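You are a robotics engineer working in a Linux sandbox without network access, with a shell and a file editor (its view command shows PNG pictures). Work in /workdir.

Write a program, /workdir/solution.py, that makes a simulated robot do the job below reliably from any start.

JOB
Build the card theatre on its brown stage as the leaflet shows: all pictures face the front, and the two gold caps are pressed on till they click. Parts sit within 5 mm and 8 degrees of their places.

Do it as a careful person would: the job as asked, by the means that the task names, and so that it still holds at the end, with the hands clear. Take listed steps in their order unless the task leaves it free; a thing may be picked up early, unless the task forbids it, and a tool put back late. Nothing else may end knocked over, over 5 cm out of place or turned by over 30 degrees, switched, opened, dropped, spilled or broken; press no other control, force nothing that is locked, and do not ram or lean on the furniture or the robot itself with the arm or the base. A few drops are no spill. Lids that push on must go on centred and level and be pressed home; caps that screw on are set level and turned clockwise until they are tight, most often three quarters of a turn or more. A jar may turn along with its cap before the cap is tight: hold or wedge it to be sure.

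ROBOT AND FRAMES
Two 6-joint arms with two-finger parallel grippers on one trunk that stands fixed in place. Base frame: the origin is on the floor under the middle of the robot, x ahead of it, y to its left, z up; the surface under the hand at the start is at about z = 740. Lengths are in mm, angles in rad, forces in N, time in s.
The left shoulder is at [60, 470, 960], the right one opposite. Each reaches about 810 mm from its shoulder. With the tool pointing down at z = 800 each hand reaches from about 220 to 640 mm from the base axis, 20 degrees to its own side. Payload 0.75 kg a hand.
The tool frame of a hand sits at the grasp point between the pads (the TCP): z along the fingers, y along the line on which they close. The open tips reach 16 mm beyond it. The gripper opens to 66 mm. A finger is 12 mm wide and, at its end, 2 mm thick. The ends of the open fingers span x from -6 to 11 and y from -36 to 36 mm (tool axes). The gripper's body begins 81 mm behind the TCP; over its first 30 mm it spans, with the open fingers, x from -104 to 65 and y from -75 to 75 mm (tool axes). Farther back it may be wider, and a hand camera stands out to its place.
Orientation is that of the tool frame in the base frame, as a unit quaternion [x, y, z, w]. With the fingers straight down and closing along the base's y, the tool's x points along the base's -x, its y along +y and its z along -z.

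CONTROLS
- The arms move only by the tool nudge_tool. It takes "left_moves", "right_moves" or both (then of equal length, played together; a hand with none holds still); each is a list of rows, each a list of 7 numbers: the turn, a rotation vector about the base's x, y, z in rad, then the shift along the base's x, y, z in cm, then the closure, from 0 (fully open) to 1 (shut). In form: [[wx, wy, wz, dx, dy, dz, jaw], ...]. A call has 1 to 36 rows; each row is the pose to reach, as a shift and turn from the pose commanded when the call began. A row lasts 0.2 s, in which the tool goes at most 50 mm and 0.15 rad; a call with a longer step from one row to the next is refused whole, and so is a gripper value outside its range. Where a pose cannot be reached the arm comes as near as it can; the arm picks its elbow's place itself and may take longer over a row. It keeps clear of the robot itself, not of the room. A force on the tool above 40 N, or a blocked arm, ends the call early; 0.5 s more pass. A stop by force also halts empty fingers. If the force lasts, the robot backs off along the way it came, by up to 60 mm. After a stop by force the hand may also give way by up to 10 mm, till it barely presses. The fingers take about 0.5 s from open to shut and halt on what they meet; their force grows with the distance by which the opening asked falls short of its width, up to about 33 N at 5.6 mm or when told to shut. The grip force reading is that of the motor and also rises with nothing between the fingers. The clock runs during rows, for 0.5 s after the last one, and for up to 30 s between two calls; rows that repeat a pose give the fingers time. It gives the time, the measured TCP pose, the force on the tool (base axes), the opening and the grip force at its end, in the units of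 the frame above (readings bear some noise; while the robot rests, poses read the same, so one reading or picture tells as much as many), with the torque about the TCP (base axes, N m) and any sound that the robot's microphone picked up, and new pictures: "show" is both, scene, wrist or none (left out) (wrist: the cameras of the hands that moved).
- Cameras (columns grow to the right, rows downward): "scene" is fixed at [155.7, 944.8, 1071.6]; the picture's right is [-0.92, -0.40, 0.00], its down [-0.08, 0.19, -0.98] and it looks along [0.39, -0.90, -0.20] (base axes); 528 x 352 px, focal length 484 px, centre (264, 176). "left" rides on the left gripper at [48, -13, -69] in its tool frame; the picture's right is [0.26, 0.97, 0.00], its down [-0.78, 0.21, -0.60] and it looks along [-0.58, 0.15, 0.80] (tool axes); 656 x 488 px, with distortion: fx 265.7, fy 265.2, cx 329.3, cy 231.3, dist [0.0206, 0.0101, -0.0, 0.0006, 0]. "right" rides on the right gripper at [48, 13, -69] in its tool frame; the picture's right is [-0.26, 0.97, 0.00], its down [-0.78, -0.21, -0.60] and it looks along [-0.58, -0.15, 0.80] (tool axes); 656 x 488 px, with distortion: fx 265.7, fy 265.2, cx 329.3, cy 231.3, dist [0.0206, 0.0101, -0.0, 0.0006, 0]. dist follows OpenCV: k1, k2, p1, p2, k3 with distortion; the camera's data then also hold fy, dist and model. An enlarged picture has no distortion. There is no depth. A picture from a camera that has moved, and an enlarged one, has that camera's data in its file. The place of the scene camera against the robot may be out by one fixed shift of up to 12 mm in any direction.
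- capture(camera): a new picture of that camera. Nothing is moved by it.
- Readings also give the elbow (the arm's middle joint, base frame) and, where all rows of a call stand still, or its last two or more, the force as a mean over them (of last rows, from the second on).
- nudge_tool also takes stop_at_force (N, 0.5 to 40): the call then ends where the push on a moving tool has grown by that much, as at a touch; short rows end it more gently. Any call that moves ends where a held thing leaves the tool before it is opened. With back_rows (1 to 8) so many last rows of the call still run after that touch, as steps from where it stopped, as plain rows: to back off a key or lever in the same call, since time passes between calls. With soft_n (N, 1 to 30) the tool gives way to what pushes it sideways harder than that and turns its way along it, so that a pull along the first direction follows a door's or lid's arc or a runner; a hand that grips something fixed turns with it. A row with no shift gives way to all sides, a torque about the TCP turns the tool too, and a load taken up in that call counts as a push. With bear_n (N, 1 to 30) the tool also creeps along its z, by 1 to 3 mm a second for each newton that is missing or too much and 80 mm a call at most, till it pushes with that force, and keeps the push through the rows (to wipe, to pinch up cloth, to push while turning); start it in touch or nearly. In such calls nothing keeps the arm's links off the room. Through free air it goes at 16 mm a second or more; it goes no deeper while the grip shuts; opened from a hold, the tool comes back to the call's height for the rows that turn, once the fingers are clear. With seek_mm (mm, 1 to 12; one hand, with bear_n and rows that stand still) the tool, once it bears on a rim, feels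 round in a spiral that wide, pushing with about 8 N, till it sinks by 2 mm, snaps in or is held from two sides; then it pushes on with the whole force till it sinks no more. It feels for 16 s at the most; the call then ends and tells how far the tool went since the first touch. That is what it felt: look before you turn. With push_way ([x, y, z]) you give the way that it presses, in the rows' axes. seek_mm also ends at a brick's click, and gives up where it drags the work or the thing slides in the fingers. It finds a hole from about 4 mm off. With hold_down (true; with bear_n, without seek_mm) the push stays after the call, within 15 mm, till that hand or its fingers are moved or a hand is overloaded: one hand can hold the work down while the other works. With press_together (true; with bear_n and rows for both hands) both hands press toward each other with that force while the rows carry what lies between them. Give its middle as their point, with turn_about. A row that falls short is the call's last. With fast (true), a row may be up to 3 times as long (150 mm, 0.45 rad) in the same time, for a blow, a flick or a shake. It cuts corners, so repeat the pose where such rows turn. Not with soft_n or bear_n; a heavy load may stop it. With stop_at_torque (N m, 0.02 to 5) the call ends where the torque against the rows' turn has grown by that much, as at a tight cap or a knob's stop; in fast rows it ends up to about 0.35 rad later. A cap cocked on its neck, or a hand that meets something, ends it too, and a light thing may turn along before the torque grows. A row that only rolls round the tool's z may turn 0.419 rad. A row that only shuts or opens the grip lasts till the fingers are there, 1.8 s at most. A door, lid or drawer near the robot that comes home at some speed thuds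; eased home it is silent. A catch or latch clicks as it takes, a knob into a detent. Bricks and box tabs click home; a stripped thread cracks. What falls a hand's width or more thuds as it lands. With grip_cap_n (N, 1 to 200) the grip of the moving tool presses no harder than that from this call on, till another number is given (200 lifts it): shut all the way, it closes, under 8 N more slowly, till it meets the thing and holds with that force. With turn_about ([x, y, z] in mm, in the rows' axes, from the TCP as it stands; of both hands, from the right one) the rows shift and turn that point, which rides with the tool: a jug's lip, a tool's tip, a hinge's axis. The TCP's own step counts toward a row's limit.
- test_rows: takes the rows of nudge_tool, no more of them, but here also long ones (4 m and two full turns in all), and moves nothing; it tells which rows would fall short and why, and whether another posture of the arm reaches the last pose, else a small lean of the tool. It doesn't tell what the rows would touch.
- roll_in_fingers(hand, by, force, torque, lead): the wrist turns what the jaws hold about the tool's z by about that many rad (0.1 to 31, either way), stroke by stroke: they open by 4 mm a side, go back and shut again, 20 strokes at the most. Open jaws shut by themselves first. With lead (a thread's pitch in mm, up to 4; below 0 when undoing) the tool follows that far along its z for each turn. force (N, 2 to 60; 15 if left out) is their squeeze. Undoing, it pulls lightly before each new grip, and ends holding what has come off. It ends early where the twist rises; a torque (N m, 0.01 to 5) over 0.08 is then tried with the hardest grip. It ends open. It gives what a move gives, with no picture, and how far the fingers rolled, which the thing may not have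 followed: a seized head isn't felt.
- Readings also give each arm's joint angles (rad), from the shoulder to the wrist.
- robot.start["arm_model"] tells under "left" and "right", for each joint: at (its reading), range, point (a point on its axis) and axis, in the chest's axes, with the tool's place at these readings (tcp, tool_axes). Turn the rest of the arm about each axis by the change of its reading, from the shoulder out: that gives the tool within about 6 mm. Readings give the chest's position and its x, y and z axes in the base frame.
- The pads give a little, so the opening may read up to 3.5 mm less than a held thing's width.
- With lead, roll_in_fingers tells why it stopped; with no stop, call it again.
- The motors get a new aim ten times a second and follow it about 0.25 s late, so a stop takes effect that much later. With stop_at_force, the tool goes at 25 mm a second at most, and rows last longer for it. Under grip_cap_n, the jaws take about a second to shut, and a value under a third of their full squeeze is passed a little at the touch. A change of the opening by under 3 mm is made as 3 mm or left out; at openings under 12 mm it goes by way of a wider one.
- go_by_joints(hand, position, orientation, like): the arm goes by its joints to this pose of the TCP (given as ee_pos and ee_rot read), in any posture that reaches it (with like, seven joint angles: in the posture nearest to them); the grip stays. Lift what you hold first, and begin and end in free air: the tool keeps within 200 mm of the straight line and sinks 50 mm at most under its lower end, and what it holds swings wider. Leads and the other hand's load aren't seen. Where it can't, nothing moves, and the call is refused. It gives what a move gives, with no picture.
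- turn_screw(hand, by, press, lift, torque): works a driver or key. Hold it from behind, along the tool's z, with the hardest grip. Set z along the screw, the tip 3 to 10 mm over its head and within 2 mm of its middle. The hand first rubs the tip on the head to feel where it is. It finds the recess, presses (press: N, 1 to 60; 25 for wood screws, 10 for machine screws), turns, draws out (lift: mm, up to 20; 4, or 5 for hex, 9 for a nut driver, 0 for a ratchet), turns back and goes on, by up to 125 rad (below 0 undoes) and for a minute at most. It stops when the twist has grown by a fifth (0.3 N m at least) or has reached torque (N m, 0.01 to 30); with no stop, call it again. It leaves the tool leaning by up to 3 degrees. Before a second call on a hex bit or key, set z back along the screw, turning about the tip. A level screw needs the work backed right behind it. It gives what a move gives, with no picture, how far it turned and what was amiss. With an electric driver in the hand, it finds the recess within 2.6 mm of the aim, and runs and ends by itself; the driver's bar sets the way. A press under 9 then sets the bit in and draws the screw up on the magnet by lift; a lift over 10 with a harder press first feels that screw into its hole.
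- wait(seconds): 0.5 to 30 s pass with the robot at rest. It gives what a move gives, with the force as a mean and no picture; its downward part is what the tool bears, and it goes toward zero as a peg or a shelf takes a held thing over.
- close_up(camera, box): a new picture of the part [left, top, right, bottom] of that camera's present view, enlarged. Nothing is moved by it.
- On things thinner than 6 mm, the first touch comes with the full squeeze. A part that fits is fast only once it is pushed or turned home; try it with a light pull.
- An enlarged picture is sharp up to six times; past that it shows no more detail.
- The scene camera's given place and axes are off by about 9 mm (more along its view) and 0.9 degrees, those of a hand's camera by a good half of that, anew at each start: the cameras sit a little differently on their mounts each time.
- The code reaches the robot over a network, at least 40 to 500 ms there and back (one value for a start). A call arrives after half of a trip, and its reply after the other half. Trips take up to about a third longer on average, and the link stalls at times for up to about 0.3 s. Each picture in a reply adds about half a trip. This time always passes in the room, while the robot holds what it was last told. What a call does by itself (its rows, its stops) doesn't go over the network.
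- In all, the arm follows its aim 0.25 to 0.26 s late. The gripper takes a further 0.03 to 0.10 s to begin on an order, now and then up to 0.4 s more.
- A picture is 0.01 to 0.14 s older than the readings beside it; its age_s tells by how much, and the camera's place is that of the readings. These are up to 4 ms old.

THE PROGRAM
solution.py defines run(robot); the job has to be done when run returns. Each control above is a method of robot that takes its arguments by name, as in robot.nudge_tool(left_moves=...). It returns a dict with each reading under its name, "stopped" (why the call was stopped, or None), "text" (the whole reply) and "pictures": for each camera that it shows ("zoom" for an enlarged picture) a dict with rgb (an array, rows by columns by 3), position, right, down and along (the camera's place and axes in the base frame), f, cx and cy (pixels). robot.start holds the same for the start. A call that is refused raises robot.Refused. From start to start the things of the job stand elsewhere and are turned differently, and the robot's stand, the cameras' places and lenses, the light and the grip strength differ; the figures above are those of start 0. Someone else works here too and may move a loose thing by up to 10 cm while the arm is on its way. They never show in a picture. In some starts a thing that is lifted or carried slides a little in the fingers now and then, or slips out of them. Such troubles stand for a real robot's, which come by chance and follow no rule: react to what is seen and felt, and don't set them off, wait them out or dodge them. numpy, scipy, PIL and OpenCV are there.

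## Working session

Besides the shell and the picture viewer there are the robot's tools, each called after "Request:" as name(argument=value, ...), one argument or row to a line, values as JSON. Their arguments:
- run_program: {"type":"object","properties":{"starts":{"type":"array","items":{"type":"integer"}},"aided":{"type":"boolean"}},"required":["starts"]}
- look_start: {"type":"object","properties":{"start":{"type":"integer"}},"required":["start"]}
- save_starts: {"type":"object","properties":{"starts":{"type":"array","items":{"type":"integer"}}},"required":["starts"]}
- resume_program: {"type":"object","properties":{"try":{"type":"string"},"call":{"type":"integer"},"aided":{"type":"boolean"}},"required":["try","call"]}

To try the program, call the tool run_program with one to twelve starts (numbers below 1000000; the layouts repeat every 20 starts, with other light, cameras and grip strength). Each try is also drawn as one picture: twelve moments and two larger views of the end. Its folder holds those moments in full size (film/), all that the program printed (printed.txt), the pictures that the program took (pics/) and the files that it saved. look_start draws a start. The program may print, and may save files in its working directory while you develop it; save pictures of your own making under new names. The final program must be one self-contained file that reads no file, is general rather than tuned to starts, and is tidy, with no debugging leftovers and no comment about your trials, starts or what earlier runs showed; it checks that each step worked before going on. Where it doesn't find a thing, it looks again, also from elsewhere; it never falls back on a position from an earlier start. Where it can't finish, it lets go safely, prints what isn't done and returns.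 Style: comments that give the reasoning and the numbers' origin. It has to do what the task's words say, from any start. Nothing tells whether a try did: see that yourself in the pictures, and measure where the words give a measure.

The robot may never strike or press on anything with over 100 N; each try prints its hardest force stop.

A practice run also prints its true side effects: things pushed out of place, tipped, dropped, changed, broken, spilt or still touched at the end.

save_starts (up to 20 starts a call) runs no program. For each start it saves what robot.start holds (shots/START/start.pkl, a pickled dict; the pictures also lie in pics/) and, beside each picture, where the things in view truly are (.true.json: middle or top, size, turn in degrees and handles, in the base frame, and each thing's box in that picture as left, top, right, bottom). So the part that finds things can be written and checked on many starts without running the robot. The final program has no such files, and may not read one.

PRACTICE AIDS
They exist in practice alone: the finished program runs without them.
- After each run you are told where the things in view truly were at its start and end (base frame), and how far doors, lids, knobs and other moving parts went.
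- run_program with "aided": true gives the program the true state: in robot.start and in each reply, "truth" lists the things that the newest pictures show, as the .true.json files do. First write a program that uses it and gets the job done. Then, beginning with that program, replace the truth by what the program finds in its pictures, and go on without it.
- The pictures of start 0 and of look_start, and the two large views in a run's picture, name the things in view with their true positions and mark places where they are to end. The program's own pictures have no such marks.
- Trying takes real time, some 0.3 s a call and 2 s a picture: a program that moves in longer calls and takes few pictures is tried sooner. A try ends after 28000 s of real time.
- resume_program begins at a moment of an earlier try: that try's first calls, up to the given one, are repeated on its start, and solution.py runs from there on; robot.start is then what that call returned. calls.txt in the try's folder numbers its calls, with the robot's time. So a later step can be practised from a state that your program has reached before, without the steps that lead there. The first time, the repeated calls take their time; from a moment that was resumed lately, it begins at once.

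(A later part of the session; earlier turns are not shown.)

```bash
cd /workdir && wc -l src/* && cat dev/build.sh && cat src/60_job.py
```

```text
   121 src/10_geometry.py
   139 src/20_kit.py
   310 src/25_parts.py
   252 src/30_vision.py
   110 src/40_arm.py
   167 src/45_hand.py
   419 src/50_scene.py
   128 src/55_plan.py
   399 src/60_job.py
  2045 total
#!/bin/bash
# dev/build.sh [extra.py ...]: src modules + extra files -> solution.py
cd /workdir && cat src/*.py "$@" > solution.py && python3 -m py_compile solution.py && rm -rf __pycache__ && wc -l solution.py

# ----------------------------------------------------------------------------------------------
# The job
# ----------------------------------------------------------------------------------------------

class Job(Scene):

    def persist(self, step, *arguments):
        """Do a step, and after a setback try it again in another way."""
        for attempts_left in range(4, -1, -1):
            try:
                step(*arguments)
                self.retrying = False
                return
            except (Setback, self.robot.Refused) as trouble:
                if not attempts_left:
                    raise
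                print(f"Trying again: {trouble}")
                self.retrying = True
                self.recover()

    def build(self, part):
        if not any(hand.load for hand in self.hands):
            # A setback may have come after the part went in.
            if part.pose is not None and part.in_place(part.pose):
                return self.check(part, min(self.hands, key=lambda hand: hand.stretch(part.goal)))
            self.find(part)
        hand = self.fetch(part)
        if isinstance(part, Cap):
            self.press_on(hand)
            self.check(part, hand)
        else:
            self.slide_in(self.carry(hand))
            self.check(part, hand.other)

    # ---- taking

    def find(self, part):
        if isinstance(part, Cap):
            self.find_cap(part)
        elif part.pose is None:
            self.find_cards()
        if part.pose is None:
            raise Setback(f"the {part.name} isn't to be seen")

    def fetch(self, part):
        """Get a part into the hand that is to put it in, and return that hand."""
        holds = plan(self, part)
        if not holds[0].hand.load:
            self.take(holds[0])
        if len(holds) > 1:
            self.pass_over(*holds)
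        return holds[-1].hand

    def take(self, hold):
        hand, part = hold.hand, hold.part
        self.make_way(hand, hold.taking)
        hand.jaw = 0
        self.travel(hand, self.outlook(hold))
        self.look(hand)
        views = [self.picture(hand, apply(part.pose, part.points))]
        fit = self.fit_standing(part, part.pose, views) if isinstance(part, Card) else self.fit_cap(part.pose, views)
        if fit.share < 0.5:
            part.pose = None
            raise Setback(f"the {part.name} is no longer where it was")
        part.pose = fit.pose
        hand.open_to(hold.opening)
        self.reach_down(hand, shifted(hold.taking, apply(part.pose, hold.pinch) - apply(hold.taking, PINCH)))
        self.grasp(hand, part)
        # A card jams unless it is drawn from right above its slot; fingers that are askew press it toward the robot.
        back = np.clip(part.pose[0, 3] + 15 * hold.askew - apply(hand.tool, PINCH)[0], 0 if hold.askew else -4, 8)
        hand.move([shifted(hand.tool, (back, 0, up)) for up in np.linspace(0, SLOT_DEPTH, 5)])
        # Its far end may still lag behind.
        self.rise(hand, 10 + 60 * hold.askew + hand.doubt * np.abs(part.points[:, 1] - hold.pinch[1]).max())
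        hand.grip = part.between_fingers(hand.grip)

    def outlook(self, hold):
        """A pose close to the grip from which the hand sees the part; a card shows its picture only to the front."""
        hand, part = hold.hand, hold.part
        if isinstance(part, Cap):
            return self.clear_above(hand, shifted(hold.taking, 30 * EZ), 14)
        for skew in (30, 20, 10, 0):
            for up in (0, 15, 30):
                T = part.pose @ hold.grip @ SKEWING[hand.sign][skew] @ pose(-(40 + 30 * self.whim()) * EZ)
                T = hand.drawn_in(shifted(T, (2 * skew - 65, 0, up)))
                room = min(self.room(hand, T, hand.other.balls()), self.clearance(hand.balls(T, hand.body(20))))
                if room > 14 and hand.joints_for(T)[4] > 0.4:
                    return T
        return self.viewpoint(hand, part, part.pose, [hand.other.balls()])

    def reach_down(self, hand, T):
        above = self.clear_above(hand, shifted(T, 12 * EZ), 9)
        self.travel(hand, above)
        hand.settle_at(above, 2)
        hand.go_straight(shifted(T, 2 * EZ), 5)
        hand.settle_at(T, 1)

    def grasp(self, hand, part):
        hand.open_to(0)
        if hand.gap < 0.4 * part.thickness:
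            raise Setback(f"the {hand.side} hand missed the {part.name}")
        hand.load, hand.grip, hand.doubt = part, inv(hand.tool) @ part.pose, 0.15

    def rise(self, hand, mm):
        hand.go_straight(hand.drawn_in(shifted(hand.tool, mm * EZ)))

    def withdraw(self, hand):
        hand.go_straight(self.clear_above(hand, hand.tool, 9))

    def pass_over(self, giving, taking):
        """Pass a card from hand to hand, upright and in front of the chest."""
        part, giver, taker = giving.part, giving.hand, taking.hand
        T = inv(self.calibration.kit_pose()) @ pose((400, 0, MAT_HEIGHT + 130))
        self.stand_aside(taker)
        self.travel(giver, self.clear_above(giver, T @ inv(giver.grip), 30))
        self.watch(taker, part, giver.tool @ giver.grip, [giver.tool])
        self.measure(giver)
        taker.jaw = 1 - (part.opening + 6) / OPENING
        back = pose(-(25 + np.ptp(part.points[:, 2]) / 10 - part.outside(taking.pinch)) * EZ)
        self.travel(taker, giver.tool @ giver.grip @ taking.grip @ back)
        taker.settle_at(giver.tool @ giver.grip @ taking.grip @ back, 2)
        taker.go_straight(giver.tool @ giver.grip @ taking.grip, 5)
        taker.settle_at(giver.tool @ giver.grip @ taking.grip, 1)
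        part.pose = giver.tool @ giver.grip
        self.grasp(taker, part)
        giver.open_to(part.opening + 6)
        giver.load = None
        giver.go_straight(giver.tool @ pose(-50 * EZ))
        self.stand_aside(giver)

    # ---- putting in

    def watch(self, viewer, part, T, tools):
        """Send the free hand to where it sees a part at the pose T, clear of the other one at these poses."""
        self.travel(viewer, self.viewpoint(viewer, part, T, [viewer.other.balls(tool) for tool in tools]))
        viewer.open_to(OPENING)
        view = self.look(viewer)
        self.track_stage(view)
        return view

    def sways(self, view):
        """How far toward the back the tops of the two walls stand."""
        walls = [part for part in self.parts if isinstance(part, Wall)]
        for wall in walls:
            fit = self.fit_standing(wall, wall.goal, [view])
            if fit.share > 0.5:
                wall.pose = fit.pose
        return [apply(wall.pose, (WALL_HEIGHT - NOTCH_DEPTH) * EZ)[0] - wall.goal[0, 3] for wall in walls]

    def note_sway(self, part, view):
        part.sway = (np.max if isinstance(part, Rail) else np.mean)(self.sways(view))

    def measure(self, hand, closely=False):
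        """See how the part lies in the fingers, and return its pose. closely: also from the hand's own camera."""
        part = hand.load
        hand.rest_a_moment()
        points = apply(hand.tool @ hand.grip, part.points)
        views = [self.picture(hand.other, np.r_[points, points - 10 * EZ])] + ([self.picture(hand)] if closely else [])
        for view in views:
            self.locate(view.hand, view)
        fit = self.fit_held(hand, views[:1])
        if fit.share < 0.5:
            raise Setback(f"the {part.name} isn't to be seen in the fingers")
        hand.grip, hand.doubt = inv(hand.tool) @ fit.pose, 0.0
        return fit.pose

    def carry(self, hand):
        """Bring a hand's part to a few mm above its place, under the other hand's eye."""
        part = hand.load
        hold = Hold(self, hand, part, inv(hand.grip))
        self.make_way(hand, hold.placing)
        self.travel(hand, self.clear_above(hand, hold.tool_for(25), 10))
        view = self.watch(hand.other, part, part.above_goal(3, hold.lean), [hold.placing, hand.tool])
        if isinstance(part, RoofCard):
            self.note_sway(part, view)
        self.measure(hand)
        planned, hold = hold, Hold(self, hand, part, inv(hand.grip))
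        # The other hand has left 40 mm of room for the hold that was planned.
        if np.linalg.norm(hand.to_wrist(hold.placing) - hand.to_wrist(planned.placing)) > 28:
            raise Setback(f"the {part.name} has turned in the fingers")
        above = self.clear_above(hand, hold.tool_for(16), 8)
        self.travel(hand, above)
        hand.settle_at(above, 2)
        hand.go_straight(hold.tool_for(7), 5)
        self.measure(hand, True)
        return hold

    def lower(self, hold, depth):
        """Line the part up with its place and sink it in. Returns whether it went in, going by the readings.

        A slot's mouth is narrower than the arm can hit. So a part lands 2 mm short of it and is drawn across it
        under a light push (the arm gives 2 mm to a newton), first away from the shoulder, the way that the push
        alone would make it slide. A card that is wedged would lift the stage, so that is never drawn back.
        """
        hand, part = hold.hand, hold.part
        across = unit(hand.to_wrist(hand.tool) * [1, 1, 0]) if isinstance(part, Cap) else part.slotted * EX
        landing = -2 * across + part.slotted * hand.sign * 0.7 * EY

        def off():
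            return part.off_mouth(hand.tool @ hand.grip)

        def at(shift, height):
            return shifted(hold.tool_for(height), shift)

        hand.steer(at(landing, 3), lambda: (np.abs(off() - landing - 3 * EZ) < (*part.play, 2)).all(), 10)
        hand.move([at(landing, height) for height in (2.5, -1, -3, -5.5)])
        way = [landing * 2 / 3, landing / 3] + [out * across for out in (0, 0.7, 1.4, 2.1, 2.8)]
        way += [] if hold.wedged else way[-2::-1]
        if not hand.creep([at(shift, -5.5) for shift in way], lambda: off()[:, 2].max() < -min(0.55 * depth, 3)):
            return False
        if not hold.wedged:
            hand.steer(hold.tool_for(-depth), lambda: -0.7 < off()[:, 2].mean() + depth < min(0.3 * depth, 2), 3)
        return True

    @staticmethod
    def gather_walls(hand, rail):
        """Where the walls lean differently, a rail takes only the one that leans less far forward. It draws that
        one forward, and slides over the other, till they lean alike and the second notch drops home."""
        start = hand.tool

        def sway():
            return (hand.tool @ hand.grip)[0, 3] - rail.goal[0, 3]

        hand.creep([shifted(start, (-x, 0, -7)) for x in np.arange(1, sway() + Wall.SWAY + 4)],
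                   lambda: sway() < -Wall.SWAY - 0.5)
        rail.sway = sway()

    def slide_in(self, hold):
        hand, part = hold.hand, hold.part
        depth = part.sinks(hold.lean)
        enough = NOTCH_DEPTH + 2 if isinstance(part, Rail) else 1.4 if hold.wedged else depth / 2
        for _ in range(6):
            self.lower(hold, depth)
            off = part.off_mouth(self.measure(hand, True))
            if isinstance(part, Rail) and -enough < off[:, 2].max() < -part.bevel:
                self.gather_walls(hand, part)
                off = part.off_mouth(self.measure(hand, True))
            if off[:, 2].max() < -enough and np.abs(off[:, 0]).max() < 2 * part.play[0] + 1:
                break
            self.rise(hand, 7 - off[:, 2].min())
            if isinstance(part, RoofCard):
                self.note_sway(part, self.look(hand.other))
            self.measure(hand, True)
        else:
            raise Setback(f"the {part.name} doesn't go in")
        hand.relax()
        # That may have let a wedged card's foot rise out of the slot's mouth.
        hand.creep([shifted(hold.tool_for(-down), -0.7 * EX) for down in (2.5, 4, 5.5)],
                   lambda: part.off_mouth(hand.tool @ hand.grip)[:, 2].max() < -1.2)
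        hand.load, part.pose = None, part.above_goal(-part.entry)
        if hold.wedged:
            self.let_upright(hold)
        else:
            hand.open_to(part.opening)
        self.withdraw(hand)

    @staticmethod
    def let_upright(hold):
        """With its foot in the slot, a card drops in once it is free and leans by less than about 12 degrees.

        The front finger brings it to 9 degrees and no farther, for it may have dropped out from between the fingers.
        """
        hand, start = hold.hand, hold.hand.tool
        gap = 5 + 0.12 * hold.pinch[2] + 10 * hold.lean
        x, _, z = apply(inv(hold.part.above_goal(0)) @ start, PINCH - np.sign(start[0, 1]) * gap / 2 * EY)
        to_go = -hold.part.thickness / 2 - z * np.tan(9 * DEG) - x
        hand.open_to(gap)
        if to_go > 0:
            hand.move(line_to(start, hand.drawn_in(shifted(start, to_go * EX), hand.STRETCH), 2, 0.02))

    def press_on(self, hand):
        """Set a cap on its peg and press harder and harder until it clicks.

        A firm push beside the hole would turn it between the fingertips, so it first has to sink under a light one.
        """
        cap, taken_at = hand.load, hand.load.pose @ inv(hand.grip)
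        hold = Hold(self, hand, cap, inv(hand.grip))
        self.make_way(hand, hold.placing)
        self.travel(hand, self.clear_above(hand, hold.tool_for(16), 8))
        for _ in range(6):
            hand.go_straight(hold.tool_for(5), 5)
            view = self.look(hand)
            self.track_stage(view)
            fit = self.fit_cap(hand.tool @ cap.between_fingers(hand.grip), [view], (1, 1, 0.6))
            if fit.share > 0.5:
                hand.grip = inv(hand.tool) @ fit.pose
            if self.lower(hold, 4):
                start = hand.tool
                for force in (18, 24, 30):
                    hand.send([hand.aim] * 10, bear_n=force, push_way=[0, 0, -1])
                    clicked = "snap" in hand.heard() or "click" in hand.heard()
                    hand.set_aim()
                    if clicked:
                        hand.open_to(cap.opening)
                        hand.load, cap.pose = None, cap.goal
                        return self.rise(hand, 35)
                    if np.linalg.norm(step_between(start, hand.tool)[:2]) > 5:
                        break
                break
        # Back on the mat it stands level again.
        self.rise(hand, 25)
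        self.reach_down(hand, shifted(taken_at, EZ))
        hand.open_to(cap.opening)
        hand.load = None
        raise Setback(f"the {cap.name} doesn't click")

    def check(self, part, viewer):
        """See that a part is in its place. If it doesn't seem so, look again from elsewhere."""
        seen = None
        for again in range(3):
            if again:
                self.retrying = True
                self.stand_aside(viewer.other)
                self.watch(viewer, part, part.pose, [viewer.other.tool])
            views = [self.look(viewer, apply(part.pose, part.points))]
            fit = self.fit_built(part, views) if isinstance(part, Card) else self.fit_cap(part.goal, views, (0.5, 0.5, 3))
            if fit.share > 0.6 and fit.found > 15:
                seen = fit.pose
                if part.in_place(seen):
                    part.pose, part.built = seen, True
                    return
        part.pose = seen
        raise Setback(f"the {part.name} isn't in its place")

    def straighten_roof(self):
        """Leaning walls shift the roof by 6 mm. Within 2 mm of upright they stand by themselves."""
        arch = next(part for part in self.parts if part.name == "arch")
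        holds = [Hold(self, hand, arch, *grip) for hand in self.hands for grip in arch.grips(hand.sign)]
        hold = next(by_cost([h for h in holds if h.pinch[2] > WALL_HEIGHT - 20], Hold.cost_to_take))[1]
        hand, viewer = hold.hand, hold.hand.other
        upright = shifted(hold.taking, apply(arch.goal, hold.pinch) - apply(hold.taking, PINCH))
        self.make_way(hand, upright)
        hand.jaw = 1 - 24 / OPENING
        self.travel(hand, self.clear_above(hand, shifted(upright, 30 * EZ), 14))
        view = self.watch(viewer, arch, arch.goal, [upright, hand.tool])
        for _ in range(5):
            if abs(self.sways(view)[1]) < 2.5:
                return
            self.reach_down(hand, upright)
            hand.open_to(3.5)
            for _ in range(4):
                sway = self.sways(self.look(viewer))[1]
                if abs(sway) < 0.9:
                    break
                hand.settle_at(shifted(hand.tool, -sway * EX), 0.6)
            hand.open_to(24)
            hand.go_straight(self.clear_above(hand, shifted(upright, 30 * EZ), 14))
            view = self.look(viewer)
        raise Setback("the roof doesn't stay straight")

    def recover(self):
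        """After a setback: take stock of what the hands hold, and get them into free air."""
        for hand in self.hands:
            hand.rest_a_moment()
            hand.set_aim()
            if hand.load and hand.gap < 0.4 * hand.load.thickness:
                hand.load.pose, hand.load = None, None
            if not hand.load:
                hand.open_to(min(max(hand.gap, Card.opening), OPENING), grip_cap_n=200)
            with contextlib.suppress(Setback):
                self.withdraw(hand)

    def lay_down(self, hand):
        """Set a part that can't be built in on the free mat before the stage, a card leaning so that it lies down."""
        part = hand.load
        T = pose((-105, 0, 2), rot_y(-30 * DEG * isinstance(part, Card))) @ inv(hand.grip)
        self.make_way(hand, T)
        self.reach_down(hand, T)
        hand.open_to(Cap.opening)
        hand.load = None
        self.withdraw(hand)

    def finish(self):
        """Leave nothing in the hands, and take them away from the work."""
        for hand in self.hands:
            try:
                if hand.load:
                    self.persist(self.lay_down, hand)
                self.persist(self.stand_aside, hand)
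            except (Setback, self.robot.Refused) as trouble:
                print(f"The {hand.side} hand isn't clear of the work: {trouble}.")


def run(robot):
    job = Job(robot)
    try:
        job.find_kit()
        job.persist(job.find_cards)
        for part in job.parts:
            job.persist(job.build, part)
        job.persist(job.straighten_roof)
        print("The theatre is built.")
    except (Setback, robot.Refused) as trouble:
        # Later steps would cover the missing part, so the work ends here.
        missing = [part.name for part in job.parts if not part.built]
        print(f"Stopped, because {trouble}. Not done: {', '.join(missing) or 'straightening the roof'}.")
        with contextlib.suppress(robot.Refused):
            job.recover()
    job.finish()
```

```bash
cd /workdir && cat src/10_geometry.py src/20_kit.py src/25_parts.py
```

```text
import contextlib
import copy
import functools
import heapq

import cv2
import numpy as np
from scipy import ndimage
from scipy.spatial.distance import cdist
from scipy.spatial.transform import Rotation

DEG = np.pi / 180
EX, EY, EZ = np.eye(3)


# ----------------------------------------------------------------------------------------------
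# Rigid motions: 4 x 4 matrices, lengths in mm
# ----------------------------------------------------------------------------------------------

def unit(v):
    v = np.asarray(v, float)
    return v / np.maximum(np.linalg.norm(v, axis=-1, keepdims=True), 1e-12)


def rot(vector):
    return cv2.Rodrigues(np.asarray(vector, float))[0]


def rotvec(matrix):
    return Rotation.from_matrix(matrix).as_rotvec()


def pose(position=(0, 0, 0), rotation=None):
    T = np.eye(4)
    T[:3, 3] = position
    if rotation is not None:
        T[:3, :3] = rotation
    return T


def inv(T):
    return pose(-T[:3, :3].T @ T[:3, 3], T[:3, :3].T)


def apply(T, points):
    return np.asarray(points, float) @ T[:3, :3].T + T[:3, 3]


def moved(T, step):
    """T shifted by step[:3] and turned about its own origin by step[3:], both in outer axes."""
    return pose(T[:3, 3] + step[:3], rot(step[3:]) @ T[:3, :3])


def step_between(A, B):
    """The step for which moved(A, step) is B."""
    return np.r_[B[:3, 3] - A[:3, 3], rotvec(B[:3, :3] @ A[:3, :3].T)]


def shifted(T, shift):
    return pose(T[:3, 3] + shift, T[:3, :3])


def turn_about(point, vector):
    R = rot(vector)
    return pose(point - R @ point, R)


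def firmness_about(T, frame, mm, degrees):
    """The inverse covariance of a step of T that shifts along and turns about a frame's axes by about so much."""
    R, J = frame[:3, :3], np.zeros((6, 6))
    J[:3, :3], J[3:, 3:], J[:3, 3:] = R, R, np.cross(R.T, T[:3, 3] - frame[:3, 3]).T
    return np.linalg.inv(J @ np.diag(np.r_[mm, np.multiply(degrees, DEG)] ** 2) @ J.T)


# ----------------------------------------------------------------------------------------------
# The arm's kinematics. The lengths are those of robot.start["arm_model"] with all joints at zero.
# ----------------------------------------------------------------------------------------------

UPPER_ARM = np.array([59.56, 0, 300.0])
UPPER_LENGTH = np.linalg.norm(UPPER_ARM)
STRAIGHT_ELBOW = np.arctan2(UPPER_ARM[0], UPPER_ARM[2])
FOREARM = 300.0
WRIST_TO_TCP = 199.74
FINGERS_DOWN = np.diag([-1.0, 1, -1])


def rot_y(a):
    c, s = np.cos(a), np.sin(a)
    return np.array([[c, 0, s], [0, 1, 0], [-s, 0, c]])


def rot_z(a):
    c, s = np.cos(a), np.sin(a)
    return np.array([[c, -s, 0], [s, c, 0], [0, 0, 1]])


def arm_points(shoulder, q):
    """Elbow, wrist and tool pose for six joint angles."""
    R = rot_z(q[0]) @ rot_y(q[1])
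    elbow = shoulder + R @ UPPER_ARM
    R = R @ rot_y(q[2])
    wrist = elbow + FOREARM * R[:, 2]
    R = R @ rot_z(q[3]) @ rot_y(q[4]) @ rot_z(q[5])
    return elbow, wrist, pose(wrist + WRIST_TO_TCP * R[:, 2], R)


def forward(shoulder, q):
    return arm_points(shoulder, q)[2]


def inverse(shoulder, T):
    """Joint angles with the elbow up; beyond the arm's reach, those of the straight arm."""
    w = T[:3, 3] - WRIST_TO_TCP * T[:3, 2] - shoulder
    bend = np.arccos(np.clip((w @ w - UPPER_LENGTH ** 2 - FOREARM ** 2) / (2 * UPPER_LENGTH * FOREARM), -1, 1))
    upper = np.arctan2(np.hypot(w[0], w[1]), w[2]) - np.arctan2(FOREARM * np.sin(bend),
                                                                UPPER_LENGTH + FOREARM * np.cos(bend))
    waist = np.arctan2(w[1], w[0])
    M = (rot_z(waist) @ rot_y(upper + bend)).T @ T[:3, :3]
    return np.array([waist, upper - STRAIGHT_ELBOW, bend + STRAIGHT_ELBOW, np.arctan2(M[1, 2], M[0, 2]),
                     np.arccos(np.clip(M[2, 2], -1, 1)), np.arctan2(M[2, 1], -M[2, 0])])


# ----------------------------------------------------------------------------------------------
# The kit. Its frame has the origin in the middle of the mat's top, x toward the stage's back, y to
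# the left and z up. All sizes are measured in pictures against the mat's 50 mm grid.
# ----------------------------------------------------------------------------------------------

MAT, GRID, PINE, WALNUT, SHADE = (135, 145, 152), (235, 238, 235), (245, 220, 160), (160, 115, 75), (45, 30, 20)
BOARD_DEPTH, BOARD_THICKNESS = 330.0, 16.0
MAT_HEIGHT = 740 + BOARD_THICKNESS
STAGE_TOP, APRON_TOP, RACK_TOP = 18.8, 10.0, 18.0
STAGE_ROWS = -33.0 + 21 * np.arange(7)
GRID_X, GRID_Y = -0.2 + 49.62 * np.arange(-3, 4), 49.85 * np.arange(-7.5, 8)
RACK_ROWS = -110.0 + 55 * np.arange(5)
# Solid blocks as (x from, x to, y from, y to, top): stage, apron, two racks and the stage's four cleats.
STAGE = (-45, 104.4, -109.4, 109.4, STAGE_TOP)
APRON = (-75, -45, -110, 110, APRON_TOP)
RACKS = [(-124, 124, 157, 387, RACK_TOP), (-124, 124, -387, -157, RACK_TOP)]
CLEATS = [(-83, -76, -17, 17, 9), (106, 113, -17, 17, 9), (-2, 32, 111, 118, 9), (-2, 32, -118, -111, 9)]
BLOCKS = [STAGE, APRON] + RACKS + CLEATS
PEG = (-60.0, 35.0, 18.0)
# A slot is flanked by two stripes of colour: row, middle, length, colour.
MARKS = [(0, 80, 30, (245, 80, 70)), (0, -80, 30, (245, 80, 70)), (1, 0, 100, (105, 175, 250)),
         (2, -30, 16, (200, 240, 110)), (2, 22, 20, (255, 230, 100)), (3, 58, 34, (120, 220, 90)),
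         (3, -58, 34, (120, 220, 90)), (4, 0, 80, (80, 235, 215)), (5, -58, 22, (255, 165, 90)),
         (5, -8, 28, (250, 250, 250)), (5, 50, 22, (255, 180, 225)), (6, 0, 160, (220, 240, 252))]
STRIPE = (2.7, 6.5)
SEAM = 2.15


class Edges:
    """Points on edges that a camera can find.

    point, along: where the edge is and its direction; inward: toward the side that has the colour
    inner; outer: the other side's colour (NaN if it can be anything); width: 0 for a step, else the
    width of a line of the colour inner; face, hidden: normals of faces that have to look toward and away
    from the camera for the edge to appear so (0 for none).
    """
    FIELDS = ("point", "along", "inward", "inner", "outer", "width", "face", "hidden")

    def __init__(self, parts):
        for i, name in enumerate(self.FIELDS):
            setattr(self, name, np.concatenate([part[i] for part in parts]))

    @staticmethod
    def line(a, b, inward, inner, outer=None, width=0.0, face=(0, 0, 0), hidden=(0, 0, 0), spacing=2.5, trim=0.7):
        a, b = np.asarray(a, float), np.asarray(b, float)
        length = np.linalg.norm(b - a)
        n = max(1, int((length - 2 * trim) / spacing))
        at = trim + (length - 2 * trim) * (np.arange(n) + 0.5) / n
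        outer = [np.nan] * 3 if outer is None else outer
        rest = [np.tile(np.asarray(v, float), (n, 1)) for v in (unit(b - a), inward, inner, outer, face, hidden)]
        return [a + at[:, None] * unit(b - a), *rest[:4], np.full(n, width), *rest[4:]]

    def pick(self, which):
        return Edges([[getattr(self, name)[which] for name in self.FIELDS]])


def kit_edges():
    line, parts = Edges.line, []
    for x in GRID_X:
        parts.append(line((x, -385, 0), (x, 385, 0), EX, GRID, MAT, 1.0, spacing=4))
    for y in GRID_Y:
        parts.append(line((-155, y, 0), (155, y, 0), EY, GRID, MAT, 1.0))
    for row, y, length, colour in MARKS:
        x, y0, y1, z = STAGE_ROWS[row], y - length / 2, y + length / 2, STAGE_TOP
        for s in (-1, 1):
            near, far = x + s * STRIPE[0], x + s * STRIPE[1]
            parts.append(line((far, y0, z), (far, y1, z), -s * EX, colour, WALNUT))
            parts.append(line((near, y0, z), (near, y1, z), s * EX, colour, SHADE, spacing=5))
            parts.append(line((near, y0, z), (far, y0, z), EY, colour, WALNUT, spacing=0.8, trim=1.0))
            parts.append(line((near, y1, z), (far, y1, z), -EY, colour, WALNUT, spacing=0.8, trim=1.0))
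    for row, x in enumerate(STAGE_ROWS):
        ends = [-110] + sorted(y + s * (n / 2 + 3) for r, y, n, _ in MARKS if r == row for s in (-1, 1)) + [110]
        for y0, y1 in zip(ends[::2], ends[1::2]):
            for s in (-SEAM, SEAM):
                parts.append(line((x + s, y0, STAGE_TOP), (x + s, y1, STAGE_TOP), EX, SHADE, WALNUT, 0.6, spacing=6))
    for block in [STAGE, APRON] + RACKS:
        x0, x1, y0, y1, z = block
        wood = PINE if block in RACKS else WALNUT
        for a, b, out in (((x0, y0), (x0, y1), -EX), ((x1, y0), (x1, y1), EX),
                          ((x0, y0), (x1, y0), -EY), ((x0, y1), (x1, y1), EY)):
            if a[0] == b[0] == STAGE[0]:
                continue
            parts.append(line((*a, z), (*b, z), -out, wood, MAT, hidden=out))
            # A rack's front is bevelled, and the bevel is nearly as light as the top.
            brink = z - 3.4 * abs(out[0]) * (block in RACKS)
            parts.append(line((*a, brink), (*b, brink), -out, wood, np.multiply(wood, 0.6), face=out))
    for x0, x1, y0, y1, z in RACKS:
        for x in RACK_ROWS:
            for s in (-SEAM, SEAM):
                parts.append(line((x + s, y0, z), (x + s, y1, z), EX, (190, 150, 80), PINE, 0.6, spacing=5))
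    return Edges(parts)


def kit_colours():
    """Points on the kit's upper faces with their colours, for finding it roughly."""
    points, colours = [], []
    for x in np.arange(-152, 160, 16.0):
        for y in np.arange(-216, 220, 16.0):
            under = [b for b in BLOCKS if b[0] < x < b[1] and b[2] < y < b[3]]
            if not any(abs(x - STAGE_ROWS[r]) < 8 and abs(y - m) < n / 2 + 2 for r, m, n, _ in MARKS):
                points.append((x, y, under[0][4] if under else 0))
                colours.append(MAT if not under else WALNUT if under[0] in (STAGE, APRON) else PINE)
    for row, middle, length, colour in MARKS:
        for y in np.linspace(3 - length / 2, length / 2 - 3, int(length / 8) + 1):
            for s in (-1, 1):
                points.append((STAGE_ROWS[row] + s * np.mean(STRIPE), middle + y, STAGE_TOP))
                colours.append(0.7 * np.array(colour) + 0.3 * np.array(WALNUT))
    return np.array(points), np.array(colours, float)


KIT_EDGES = kit_edges()
ON_STAGE = (np.abs(KIT_EDGES.point[:, 1]) < RACKS[0][2] - 1) & (KIT_EDGES.point[:, 2] > 1)
KIT_POINTS, KIT_COLOURS = kit_colours()

# The finger, measured from its outline at three openings: its end lies 16 mm beyond the TCP, spans x from
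# -1.4 to 8.6 mm and is 1.6 mm thick; the slopes are per mm behind the end. The pads meet at their ends.
OPENING, FINGER_END = 66.0, 16.0
PINCH = np.array([3.6, 0, FINGER_END])
PAD_SLOPE = 0.0914


def finger_corner(side, gap, near, outside, back):
    """A corner of one finger's cross-section, so far back from its end, in the tool frame."""
    x = 8.57 + 0.214 * back if near else -1.4 - 0.3415 * back
    y = gap / 2 + (1.62 + 0.405 * back if outside else PAD_SLOPE * back)
    return np.array([x, side * y, FINGER_END - back])


def finger_edges(gap):
    parts, dark, light = [], (30, 30, 30), (190, 180, 160)
    for s in (-1, 1):
        middle = np.mean([finger_corner(s, gap, n, o, b) for n in (0, 1) for o in (0, 1) for b in (0, 12)], 0)
        for a, b in (((1, 1, 3), (1, 1, 38)), ((0, 0, 2), (0, 0, 38)), ((0, 0, 0), (1, 0, 0))):
            a, b = finger_corner(s, gap, *a), finger_corner(s, gap, *b)
            inward = middle - a - unit(b - a) * ((middle - a) @ unit(b - a))
            parts.append(Edges.line(a, b, unit(inward), dark, light, spacing=1.0))
    return Edges(parts)


# ----------------------------------------------------------------------------------------------
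# The parts. A card's frame has the origin in the middle of its lower edge and the kit's axes when
# the card stands upright with its picture to the front. Outlines are (to the right, up) in mm.
# ----------------------------------------------------------------------------------------------

def oval(u, v, half_width, half_height=None, corners=16, phase=0.0):
    a = 2 * np.pi * (np.arange(corners) + phase) / corners
    return np.c_[u + half_width * np.cos(a), v + (half_height or half_width) * np.sin(a)]


def mirrored(*right_half, u=0.0):
    """The outline whose right half is given from the bottom up."""
    half = np.array(right_half, float)
    return np.r_[half, (half * [-1, 1])[half[:, 0] > 0][::-1]] + [u, 0]


def notch(u, top, depth, mouth=4):
    """A V-mouthed notch in a top edge, from right to left."""
    side = [(4.6, top), (1.3, top - mouth), (1.3, top - depth)]
    return [(u + du, v) for du, v in side] + [(u - du, v) for du, v in side[::-1]]


def heel(u):
    """The chamfered lower right corner of a card."""
    return [(u - 2, 0), (u, 3)]


class Part:
    """pose: where it was last seen, in the kit's frame; goal: its place; entry: how far it sinks in there.

    ends: the two ends of the edge that it rests on; play: how far off they may be, across and along that edge,
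    when it is lowered (about half of what its place's bevels take in); sway: how far that place has shifted
    toward the back because the walls lean.
    """
    pose, built, sway, free_lean, bevel, slotted = None, False, 0.0, np.pi / 2, 1.5, False
    leeway = (3.5, 3.5, 2.5)
    # Up to this lean a card goes all the way into its slot.
    UPRIGHT = 3 * DEG

    def __init__(self, name, goal, entry, ends):
        self.name, self.goal, self.on_stage, self.entry = name, goal, goal, entry
        self.ends = np.array([ends, np.multiply(ends, [1, -1, 1])], float)
        self.seat = self.ends.mean(0)

    def above_goal(self, height, lean=0.0):
        """Its pose with the seat that high above the mouth of its place, leaning toward its picture's side."""
        return shifted(self.goal, (self.sway, 0, self.entry + height)) @ turn_about(self.seat, -lean * EY)

    def sinks(self, lean):
        """How deep it is lowered before it is let go. Below its bevel, a slot is 0.6 mm wider than a card."""
        return min(self.entry - 1.5, self.bevel + 0.6 / max(lean, 1e-3))

    def between_fingers(self, T):
        """The pose in the tool frame that shut fingers give it, if they found it at T."""
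        return shifted(T, -apply(T, self.middle)[1] * EY)

    def off_mouth(self, T):
        """For both ends at the pose T: how far across, along and above the mouth of its place they are."""
        return apply(inv(self.above_goal(0)) @ T, self.ends) - self.ends

    def in_place(self, T):
        """The job allows 5 mm and 8 degrees; the rest is a margin for the error of a fit."""
        off = apply(T, self.middle) - apply(self.goal, self.middle)
        return (np.abs(off) < self.leeway).all() and np.linalg.norm(step_between(self.goal, T)[3:]) < 7 * DEG


class Card(Part):
    """A 2 mm card, given as coloured polygons (counter-clockwise) that are painted in their order."""
    PIXELS_PER_MM = 4
    thickness, opening, most_lean, play, slotted = 2.0, 15.0, 40 * DEG, (0.9, 1.5), True

    def __init__(self, name, goal, entry, shapes, ends=None):
        shapes = [(colour, np.asarray(outline, float)) for colour, outline in shapes]
        corners = np.concatenate([outline for _, outline in shapes])
        self.low, self.high = corners.min(0) - 30, corners.max(0) + 30
        self.middle = np.array([0, 0, corners[:, 1].max() / 2])
        self.foot = np.abs(corners[corners[:, 1] < 8, 0]).max()
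        super().__init__(name, goal, entry, ends or (0, self.foot - 2, 0))
        layers = np.zeros(self._cell(self.high)[::-1] + 1, np.uint8)
        for i, (_, outline) in enumerate(shapes):
            cv2.fillPoly(layers, [self._cell(outline).astype(np.int32)], i + 1)
        self.field = (ndimage.distance_transform_edt(layers == 0) - ndimage.distance_transform_edt(layers))
        self.field /= self.PIXELS_PER_MM
        colours = np.array([[np.nan] * 3] + [colour for colour, _ in shapes])
        lines = []
        for colour, outline in shapes:
            outline = np.c_[-np.ones(len(outline)), -outline[:, 0], outline[:, 1]]
            for a, b in zip(outline, np.roll(outline, -1, 0)):
                lines.append(Edges.line(a, b, unit(np.cross(b - a, EX)), colour, spacing=1.2, trim=0.4))
        edges = Edges(lines)
        inner, edges.outer = (colours[self._look_up(layers, edges.point + s * edges.inward)] for s in (0.55, -0.55))
        self.front = edges.pick((inner == edges.inner).all(1) & (inner != edges.outer).any(1))
        self.rim = self.front.pick(np.isnan(self.front.outer[:, 0]))
        self.points = self.rim.point[np.unique(self.rim.point // 6, axis=0, return_index=True)[1]] * [0, 1, 1]
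        self.radius = np.linalg.norm(self.points - self.middle, axis=1).max()

    def _cell(self, flat):
        return np.round((np.clip(flat, self.low, self.high) - self.low) * self.PIXELS_PER_MM).astype(int)

    def _look_up(self, table, points):
        cell = self._cell(points[..., 1:] * [-1, 1])
        return table[cell[..., 1], cell[..., 0]]

    def outside(self, points):
        """How far outside the outline points lie, seen from the front; below 0 inside."""
        flat = points[..., 1:] * [-1, 1]
        return self._look_up(self.field, points) + np.linalg.norm(flat - np.clip(flat, self.low, self.high), axis=-1)

    def distance(self, points):
        return np.hypot(np.maximum(self.outside(points), 0), np.maximum(np.abs(points[..., 0]) - 1, 0))

    def between_fingers(self, T):
        sine = np.cross(T[:3, 0], EY) * np.sign(T[1, 0])
        return super().between_fingers(turn_about(PINCH, unit(sine) * np.arcsin(np.linalg.norm(sine))) @ T)

    def hides(self, eye, points):
        hidden = np.zeros(len(points), bool)
        for x in (-2, 0, 2):
            share = (x - points[:, 0]) / (eye[0] - points[:, 0] + 1e-9)
            hidden |= (share > 0) & (share < 1) & (self.outside(points + share[:, None] * (eye - points)) < 1.5)
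        return hidden

    def edges(self, eye):
        edges = self.front.pick(unit(eye - self.front.point)[:, 0] < -0.04)
        # The cut edge is pale. Where it shows beside a pale picture, the outline is that of the card's back.
        merged = np.isnan(edges.outer[:, 0]) & (edges.inner[:, 1] > 200) & (edges.inner[:, 0] > edges.inner[:, 2])
        edges.point[merged & (((eye - edges.point) * edges.inward).sum(1) < 0), 0] = 1
        return edges

    def grips(self, sign):
        """Tool poses in the card's frame that pinch it flat, with the camera on the lower side, and their costs."""
        depths = np.arange(-150.0, 150)
        # The part of the fingers that presses, with a margin for missing the aim.
        pad = np.array([(x, 0, z) for x in (-7, -4, 0, 4, 7) for z in (2, -1, -4, -7, -10)])
        for tilt in np.arange(0, 81, 8) * DEG:
            R = rot(-sign * tilt * EX) @ rot_z(-sign * 90 * DEG) @ FINGERS_DOWN
            for aside in np.arange(-120, 121, 3 if self.radius < 60 else 6):
                line = self.middle + aside * R[:, 0] + depths[:, None] * R[:, 2]
                inside = np.flatnonzero(self.outside(line) < 0)
                for pinch in line[inside[0] + np.array([7, 11, 16, 23])] if len(inside) else ():
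                    bare = (self.outside(pinch + pad @ R.T) > 0).mean()
                    # Far from the middle, friction in a slot would turn the card in the fingers.
                    if bare < 0.4:
                        yield pose(pinch - R @ PINCH, R), 3 * bare + 0.5 * (pinch[1] / 50) ** 2


class Wall(Card):
    """A card that carries the roof. Walls and roof may sway until they are straightened at the end."""
    leeway = (10, 3.5, 2.5)
    # How far its slot lets its notches sway to either side.
    SWAY = 6.5


class RoofCard(Card):
    play, bevel, slotted, leeway = (1.5, 1.5), 4.0, False, Wall.leeway


class Rail(RoofCard):
    most_lean = Part.UPRIGHT


class Bunting(RoofCard):
    """It hangs by its ears, so it rights itself."""
    most_lean = 22 * DEG


class Cap(Part):
    """A domed cap; its frame has the origin in the middle of its open end."""
    GOLD = (190, 140, 40)
    # Radius and height along its side.
    PROFILE = np.array([(9, 0), (9, 4), (9, 8), (9, 11), (7.6, 14.5), (5, 17), (0, 18)], float)
    middle, radius, foot, thickness = np.array([0, 0, 9.0]), 13.0, 4.0, 18.0
    opening, most_lean, play = 36.0, 0.0, (0.6, 0.6)
    points = np.r_[np.c_[oval(0, 0, 9), np.zeros(16)], [(0, 0, 18)]]

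    def distance(self, points):
        return np.hypot(np.maximum(np.hypot(points[..., 0], points[..., 1]) - 9, 0),
                        np.maximum(np.abs(points[..., 2] - 9) - 9, 0))

    def hides(self, eye, points):
        way = unit(eye - points)
        along = np.maximum(((self.middle - points) * way).sum(1), 0)
        return np.linalg.norm(points + along[:, None] * way - self.middle, axis=1) < self.radius

    def edges(self, eye):
        """Its outline as seen from the eye: the convex hull of rings round it."""
        rings = np.concatenate([np.c_[oval(0, 0, r, corners=48), np.full(48, z)] for r, z in self.PROFILE])
        sight = unit(self.middle - eye)
        across = np.linalg.svd(sight[None])[2][1:]
        flat = (rings - eye) @ across.T / ((rings - eye) @ sight)[:, None]
        hull = rings[cv2.convexHull(1000 * flat.astype(np.float32), returnPoints=False).ravel()]
        lines = []
        for a, b in zip(hull, np.roll(hull, -1, 0)):
            inward = np.cross(b - a, unit(a - eye))
            if np.linalg.norm(inward) > 0.3:
                lines.append(Edges.line(a, b, unit(inward) * np.sign(inward @ (self.middle - a)), self.GOLD,
                                        spacing=1.0, trim=0))
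        return Edges(lines)

    def grips(self, sign):
        for turn in np.arange(-45, 91, 15) * DEG:
            for tilt in np.arange(0, 49, 4) * DEG:
                R = rot_z(-sign * turn) @ rot_y(-tilt) @ FINGERS_DOWN
                yield pose(9 * EZ - R @ (PINCH - 4 * EZ), R), 0.3 * abs(turn - 15 * DEG)


SLOT_DEPTH, NOTCH_DEPTH, EAR_NOTCH, WALL_HEIGHT, RAIL_HEIGHT, EAR_HEIGHT = 14.0, 9.0, 7.0, 135.0, 27.0, 24.0
# From the roof's middle to the walls and to the rails.
WALL_X, RAIL_Y = 63.0, 78.0


def waves(colour, count, top):
    middles = 20 * np.arange(count)[::-1] - 10 * (count - 1)
    crest = ((10, -5.6), (8, -2.7), (3.1, -0.5), (-3.1, -0.5), (-8, -2.7))
    outline = mirrored(*heel(10 * count), *[(u + du, top + dv) for u in middles for du, dv in crest if u + du >= 0])
    foam = mirrored((0, -5.4), (4, -5.8), (7.9, -7.8), (7, -5.6), (4, -3.8), (0, -3.2))
    return [(colour, outline)] + [((225, 235, 230), foam + (u, top)) for u in middles]


def duck():
    outline = [(-10, 3), (-8, 0), *heel(10), (10, 29.3), (15.8, 34.6), (15.8, 41), (13.2, 43.8), (15.7, 44.7),
               (19.1, 49), (19.1, 54.5), (15.7, 59), (10.6, 60.6), (5.6, 59), (2.4, 54.5), (2.4, 48.3), (0, 48.7),
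               (-10, 46.8), (-13.6, 43.7), (-22, 50), (-16, 38), (-16, 34.6), (-10, 29.3)]
    return [((240, 185, 30), outline), ((245, 120, 35), [(19.1, 48.5), (26.5, 49.8), (19.1, 54)]),
            ((205, 140, 20), oval(-2, 38, 9, 5))]


def frog():
    green = (70, 135, 50)
    return ([(green, mirrored(*heel(8), (8, 28.4), (14.2, 34.5), (14.2, 42), (9, 47.5), (0, 50.2))),
             ((175, 200, 120), oval(0, 34, 7, 5))]
            + [(colour, oval(u, 50.2, r, corners=n, phase=0.5)) for u in (-7, 7)
               for colour, r, n in ((green, 5, 8), ((215, 215, 200), 3.6, 16), ((35, 32, 25), 1.8, 12))])


def boat():
    return [((210, 208, 192), mirrored(*heel(14), (14, 49.5), (0, 74))),
            ((190, 50, 40), mirrored((14, 36), (24, 49.5)))]


def reeds():
    stalks = ((-11, 68.7), (0, 60.7), (11, 53))
    outline = [(-17, 3), (-15, 0), *heel(17), (17, 50), (15, 59), (11, 63.5), (7, 59), (5.5, 50), (4, 67), (0, 71.3),
               (-4, 67), (-5.5, 53), (-7, 75), (-11, 79.3), (-15, 75), (-17, 52)]
    return ([((75, 140, 55), outline)] + [((50, 80, 35), mirrored((0.7, 4), (0.7, v), u=u)) for u, v in stalks]
            + [((125, 80, 45), oval(u, v, 3, 8)) for u, v in stalks])


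def tree(crown, dots):
    return ([((135, 85, 48), mirrored(*heel(11), (11, 60))), (crown, oval(0, 74, 22, corners=12, phase=0.5)),
             (crown, mirrored((0, 51), (6, 51.8), (11, 53.8), (11, 60)))]
            + [(dots, oval(u, v, 2.9)) for u, v in oval(0, 74, 13, corners=6, phase=0.287)])


def backdrop():
    top = [(100, WALL_HEIGHT)] + notch(RAIL_Y, WALL_HEIGHT, NOTCH_DEPTH)
    return [((185, 220, 238), mirrored((100, 40), *top)),
            ((120, 185, 70), [(-100, 40), (100, 40), (100, 55), (80, 59.6), (60, 61), (40, 59.6), (22, 56), (11, 52),
                              (0, 58.7), (-25, 66.8), (-50, 69.4), (-75, 66.8), (-100, 58.7)]),
            ((60, 135, 190), mirrored(*heel(80), (80, 15.3), (100, 15.3), (100, 40)))]


def arch():
    return ([((225, 55, 45), mirrored((0, 100), (40, 100), (65, 70), (65, 3), (67, 0), *heel(95), (95, 15.3),
                                      (100, 15.3), (100, WALL_HEIGHT), *notch(RAIL_Y, WALL_HEIGHT, NOTCH_DEPTH))),
             ((250, 200, 70), mirrored((100, 108), (100, 111)))]
            + [((250, 200, 70), oval(u, 120, 3)) for u in range(-60, 61, 15)])


def rail():
    under = [(u, -v) for u, v in notch(WALL_X, 0, NOTCH_DEPTH, 5)[::-1]]
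    return [((125, 82, 48), mirrored(*under, (78, 0), (78, RAIL_HEIGHT), *notch(21, RAIL_HEIGHT, EAR_NOTCH)))]


def bunting(colour, flags):
    return ([(colour, mirrored(*heel(75), (75, EAR_HEIGHT), (90, EAR_HEIGHT), (90, 38)))]
            + [(flags, mirrored((0, 4), (7, 22), u=u)) for u in range(-63, 64, 18)])


def leaflet():
    """The parts in the order of the leaflet's steps, with their places."""
    floor = STAGE_TOP - SLOT_DEPTH
    rails = floor + WALL_HEIGHT - 2 * NOTCH_DEPTH

    def slotted(name, row, y, shapes, kind=Card):
        return kind(name, pose((STAGE_ROWS[row], y, floor)), SLOT_DEPTH, shapes)

    def hung(name, row, shapes):
        goal = pose((STAGE_ROWS[row], 0, rails + RAIL_HEIGHT - EAR_NOTCH - EAR_HEIGHT))
        return Bunting(name, goal, EAR_NOTCH, shapes, (0, RAIL_Y, EAR_HEIGHT))

    def roof(name, s):
        goal = pose((STAGE_ROWS[3], s * RAIL_Y, rails), rot_z(s * 90 * DEG))
        return Rail(name, goal, 2 * NOTCH_DEPTH, rail(), (0, WALL_X, 0))

    def cap(name, s):
        return Cap(name, pose((PEG[0], s * PEG[1], APRON_TOP)), PEG[2] - APRON_TOP, (0, 0, 0))

    return [cap("right cap", -1), cap("left cap", 1),
            slotted("blue waves", 1, 0, waves((50, 110, 190), 5, 30)),
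            slotted("teal waves", 4, 0, waves((50, 160, 140), 4, 38)),
            slotted("boat", 5, -8, boat()), slotted("frog", 2, -30, frog()), slotted("duck", 2, 22, duck()),
            slotted("left reeds", 3, 58, reeds()), slotted("right reeds", 3, -58, reeds()),
            slotted("autumn tree", 5, -58, tree((245, 125, 40), (220, 55, 45))),
            slotted("blossom tree", 5, 50, tree((245, 160, 185), (250, 250, 245))),
            slotted("backdrop", 6, 0, backdrop(), Wall), slotted("arch", 0, 0, arch(), Wall),
            roof("right rail", -1), roof("left rail", 1),
            hung("purple bunting", 4, bunting((140, 80, 155), (235, 170, 30))),
            hung("cream bunting", 2, bunting((235, 220, 165), (205, 50, 40)))]
```

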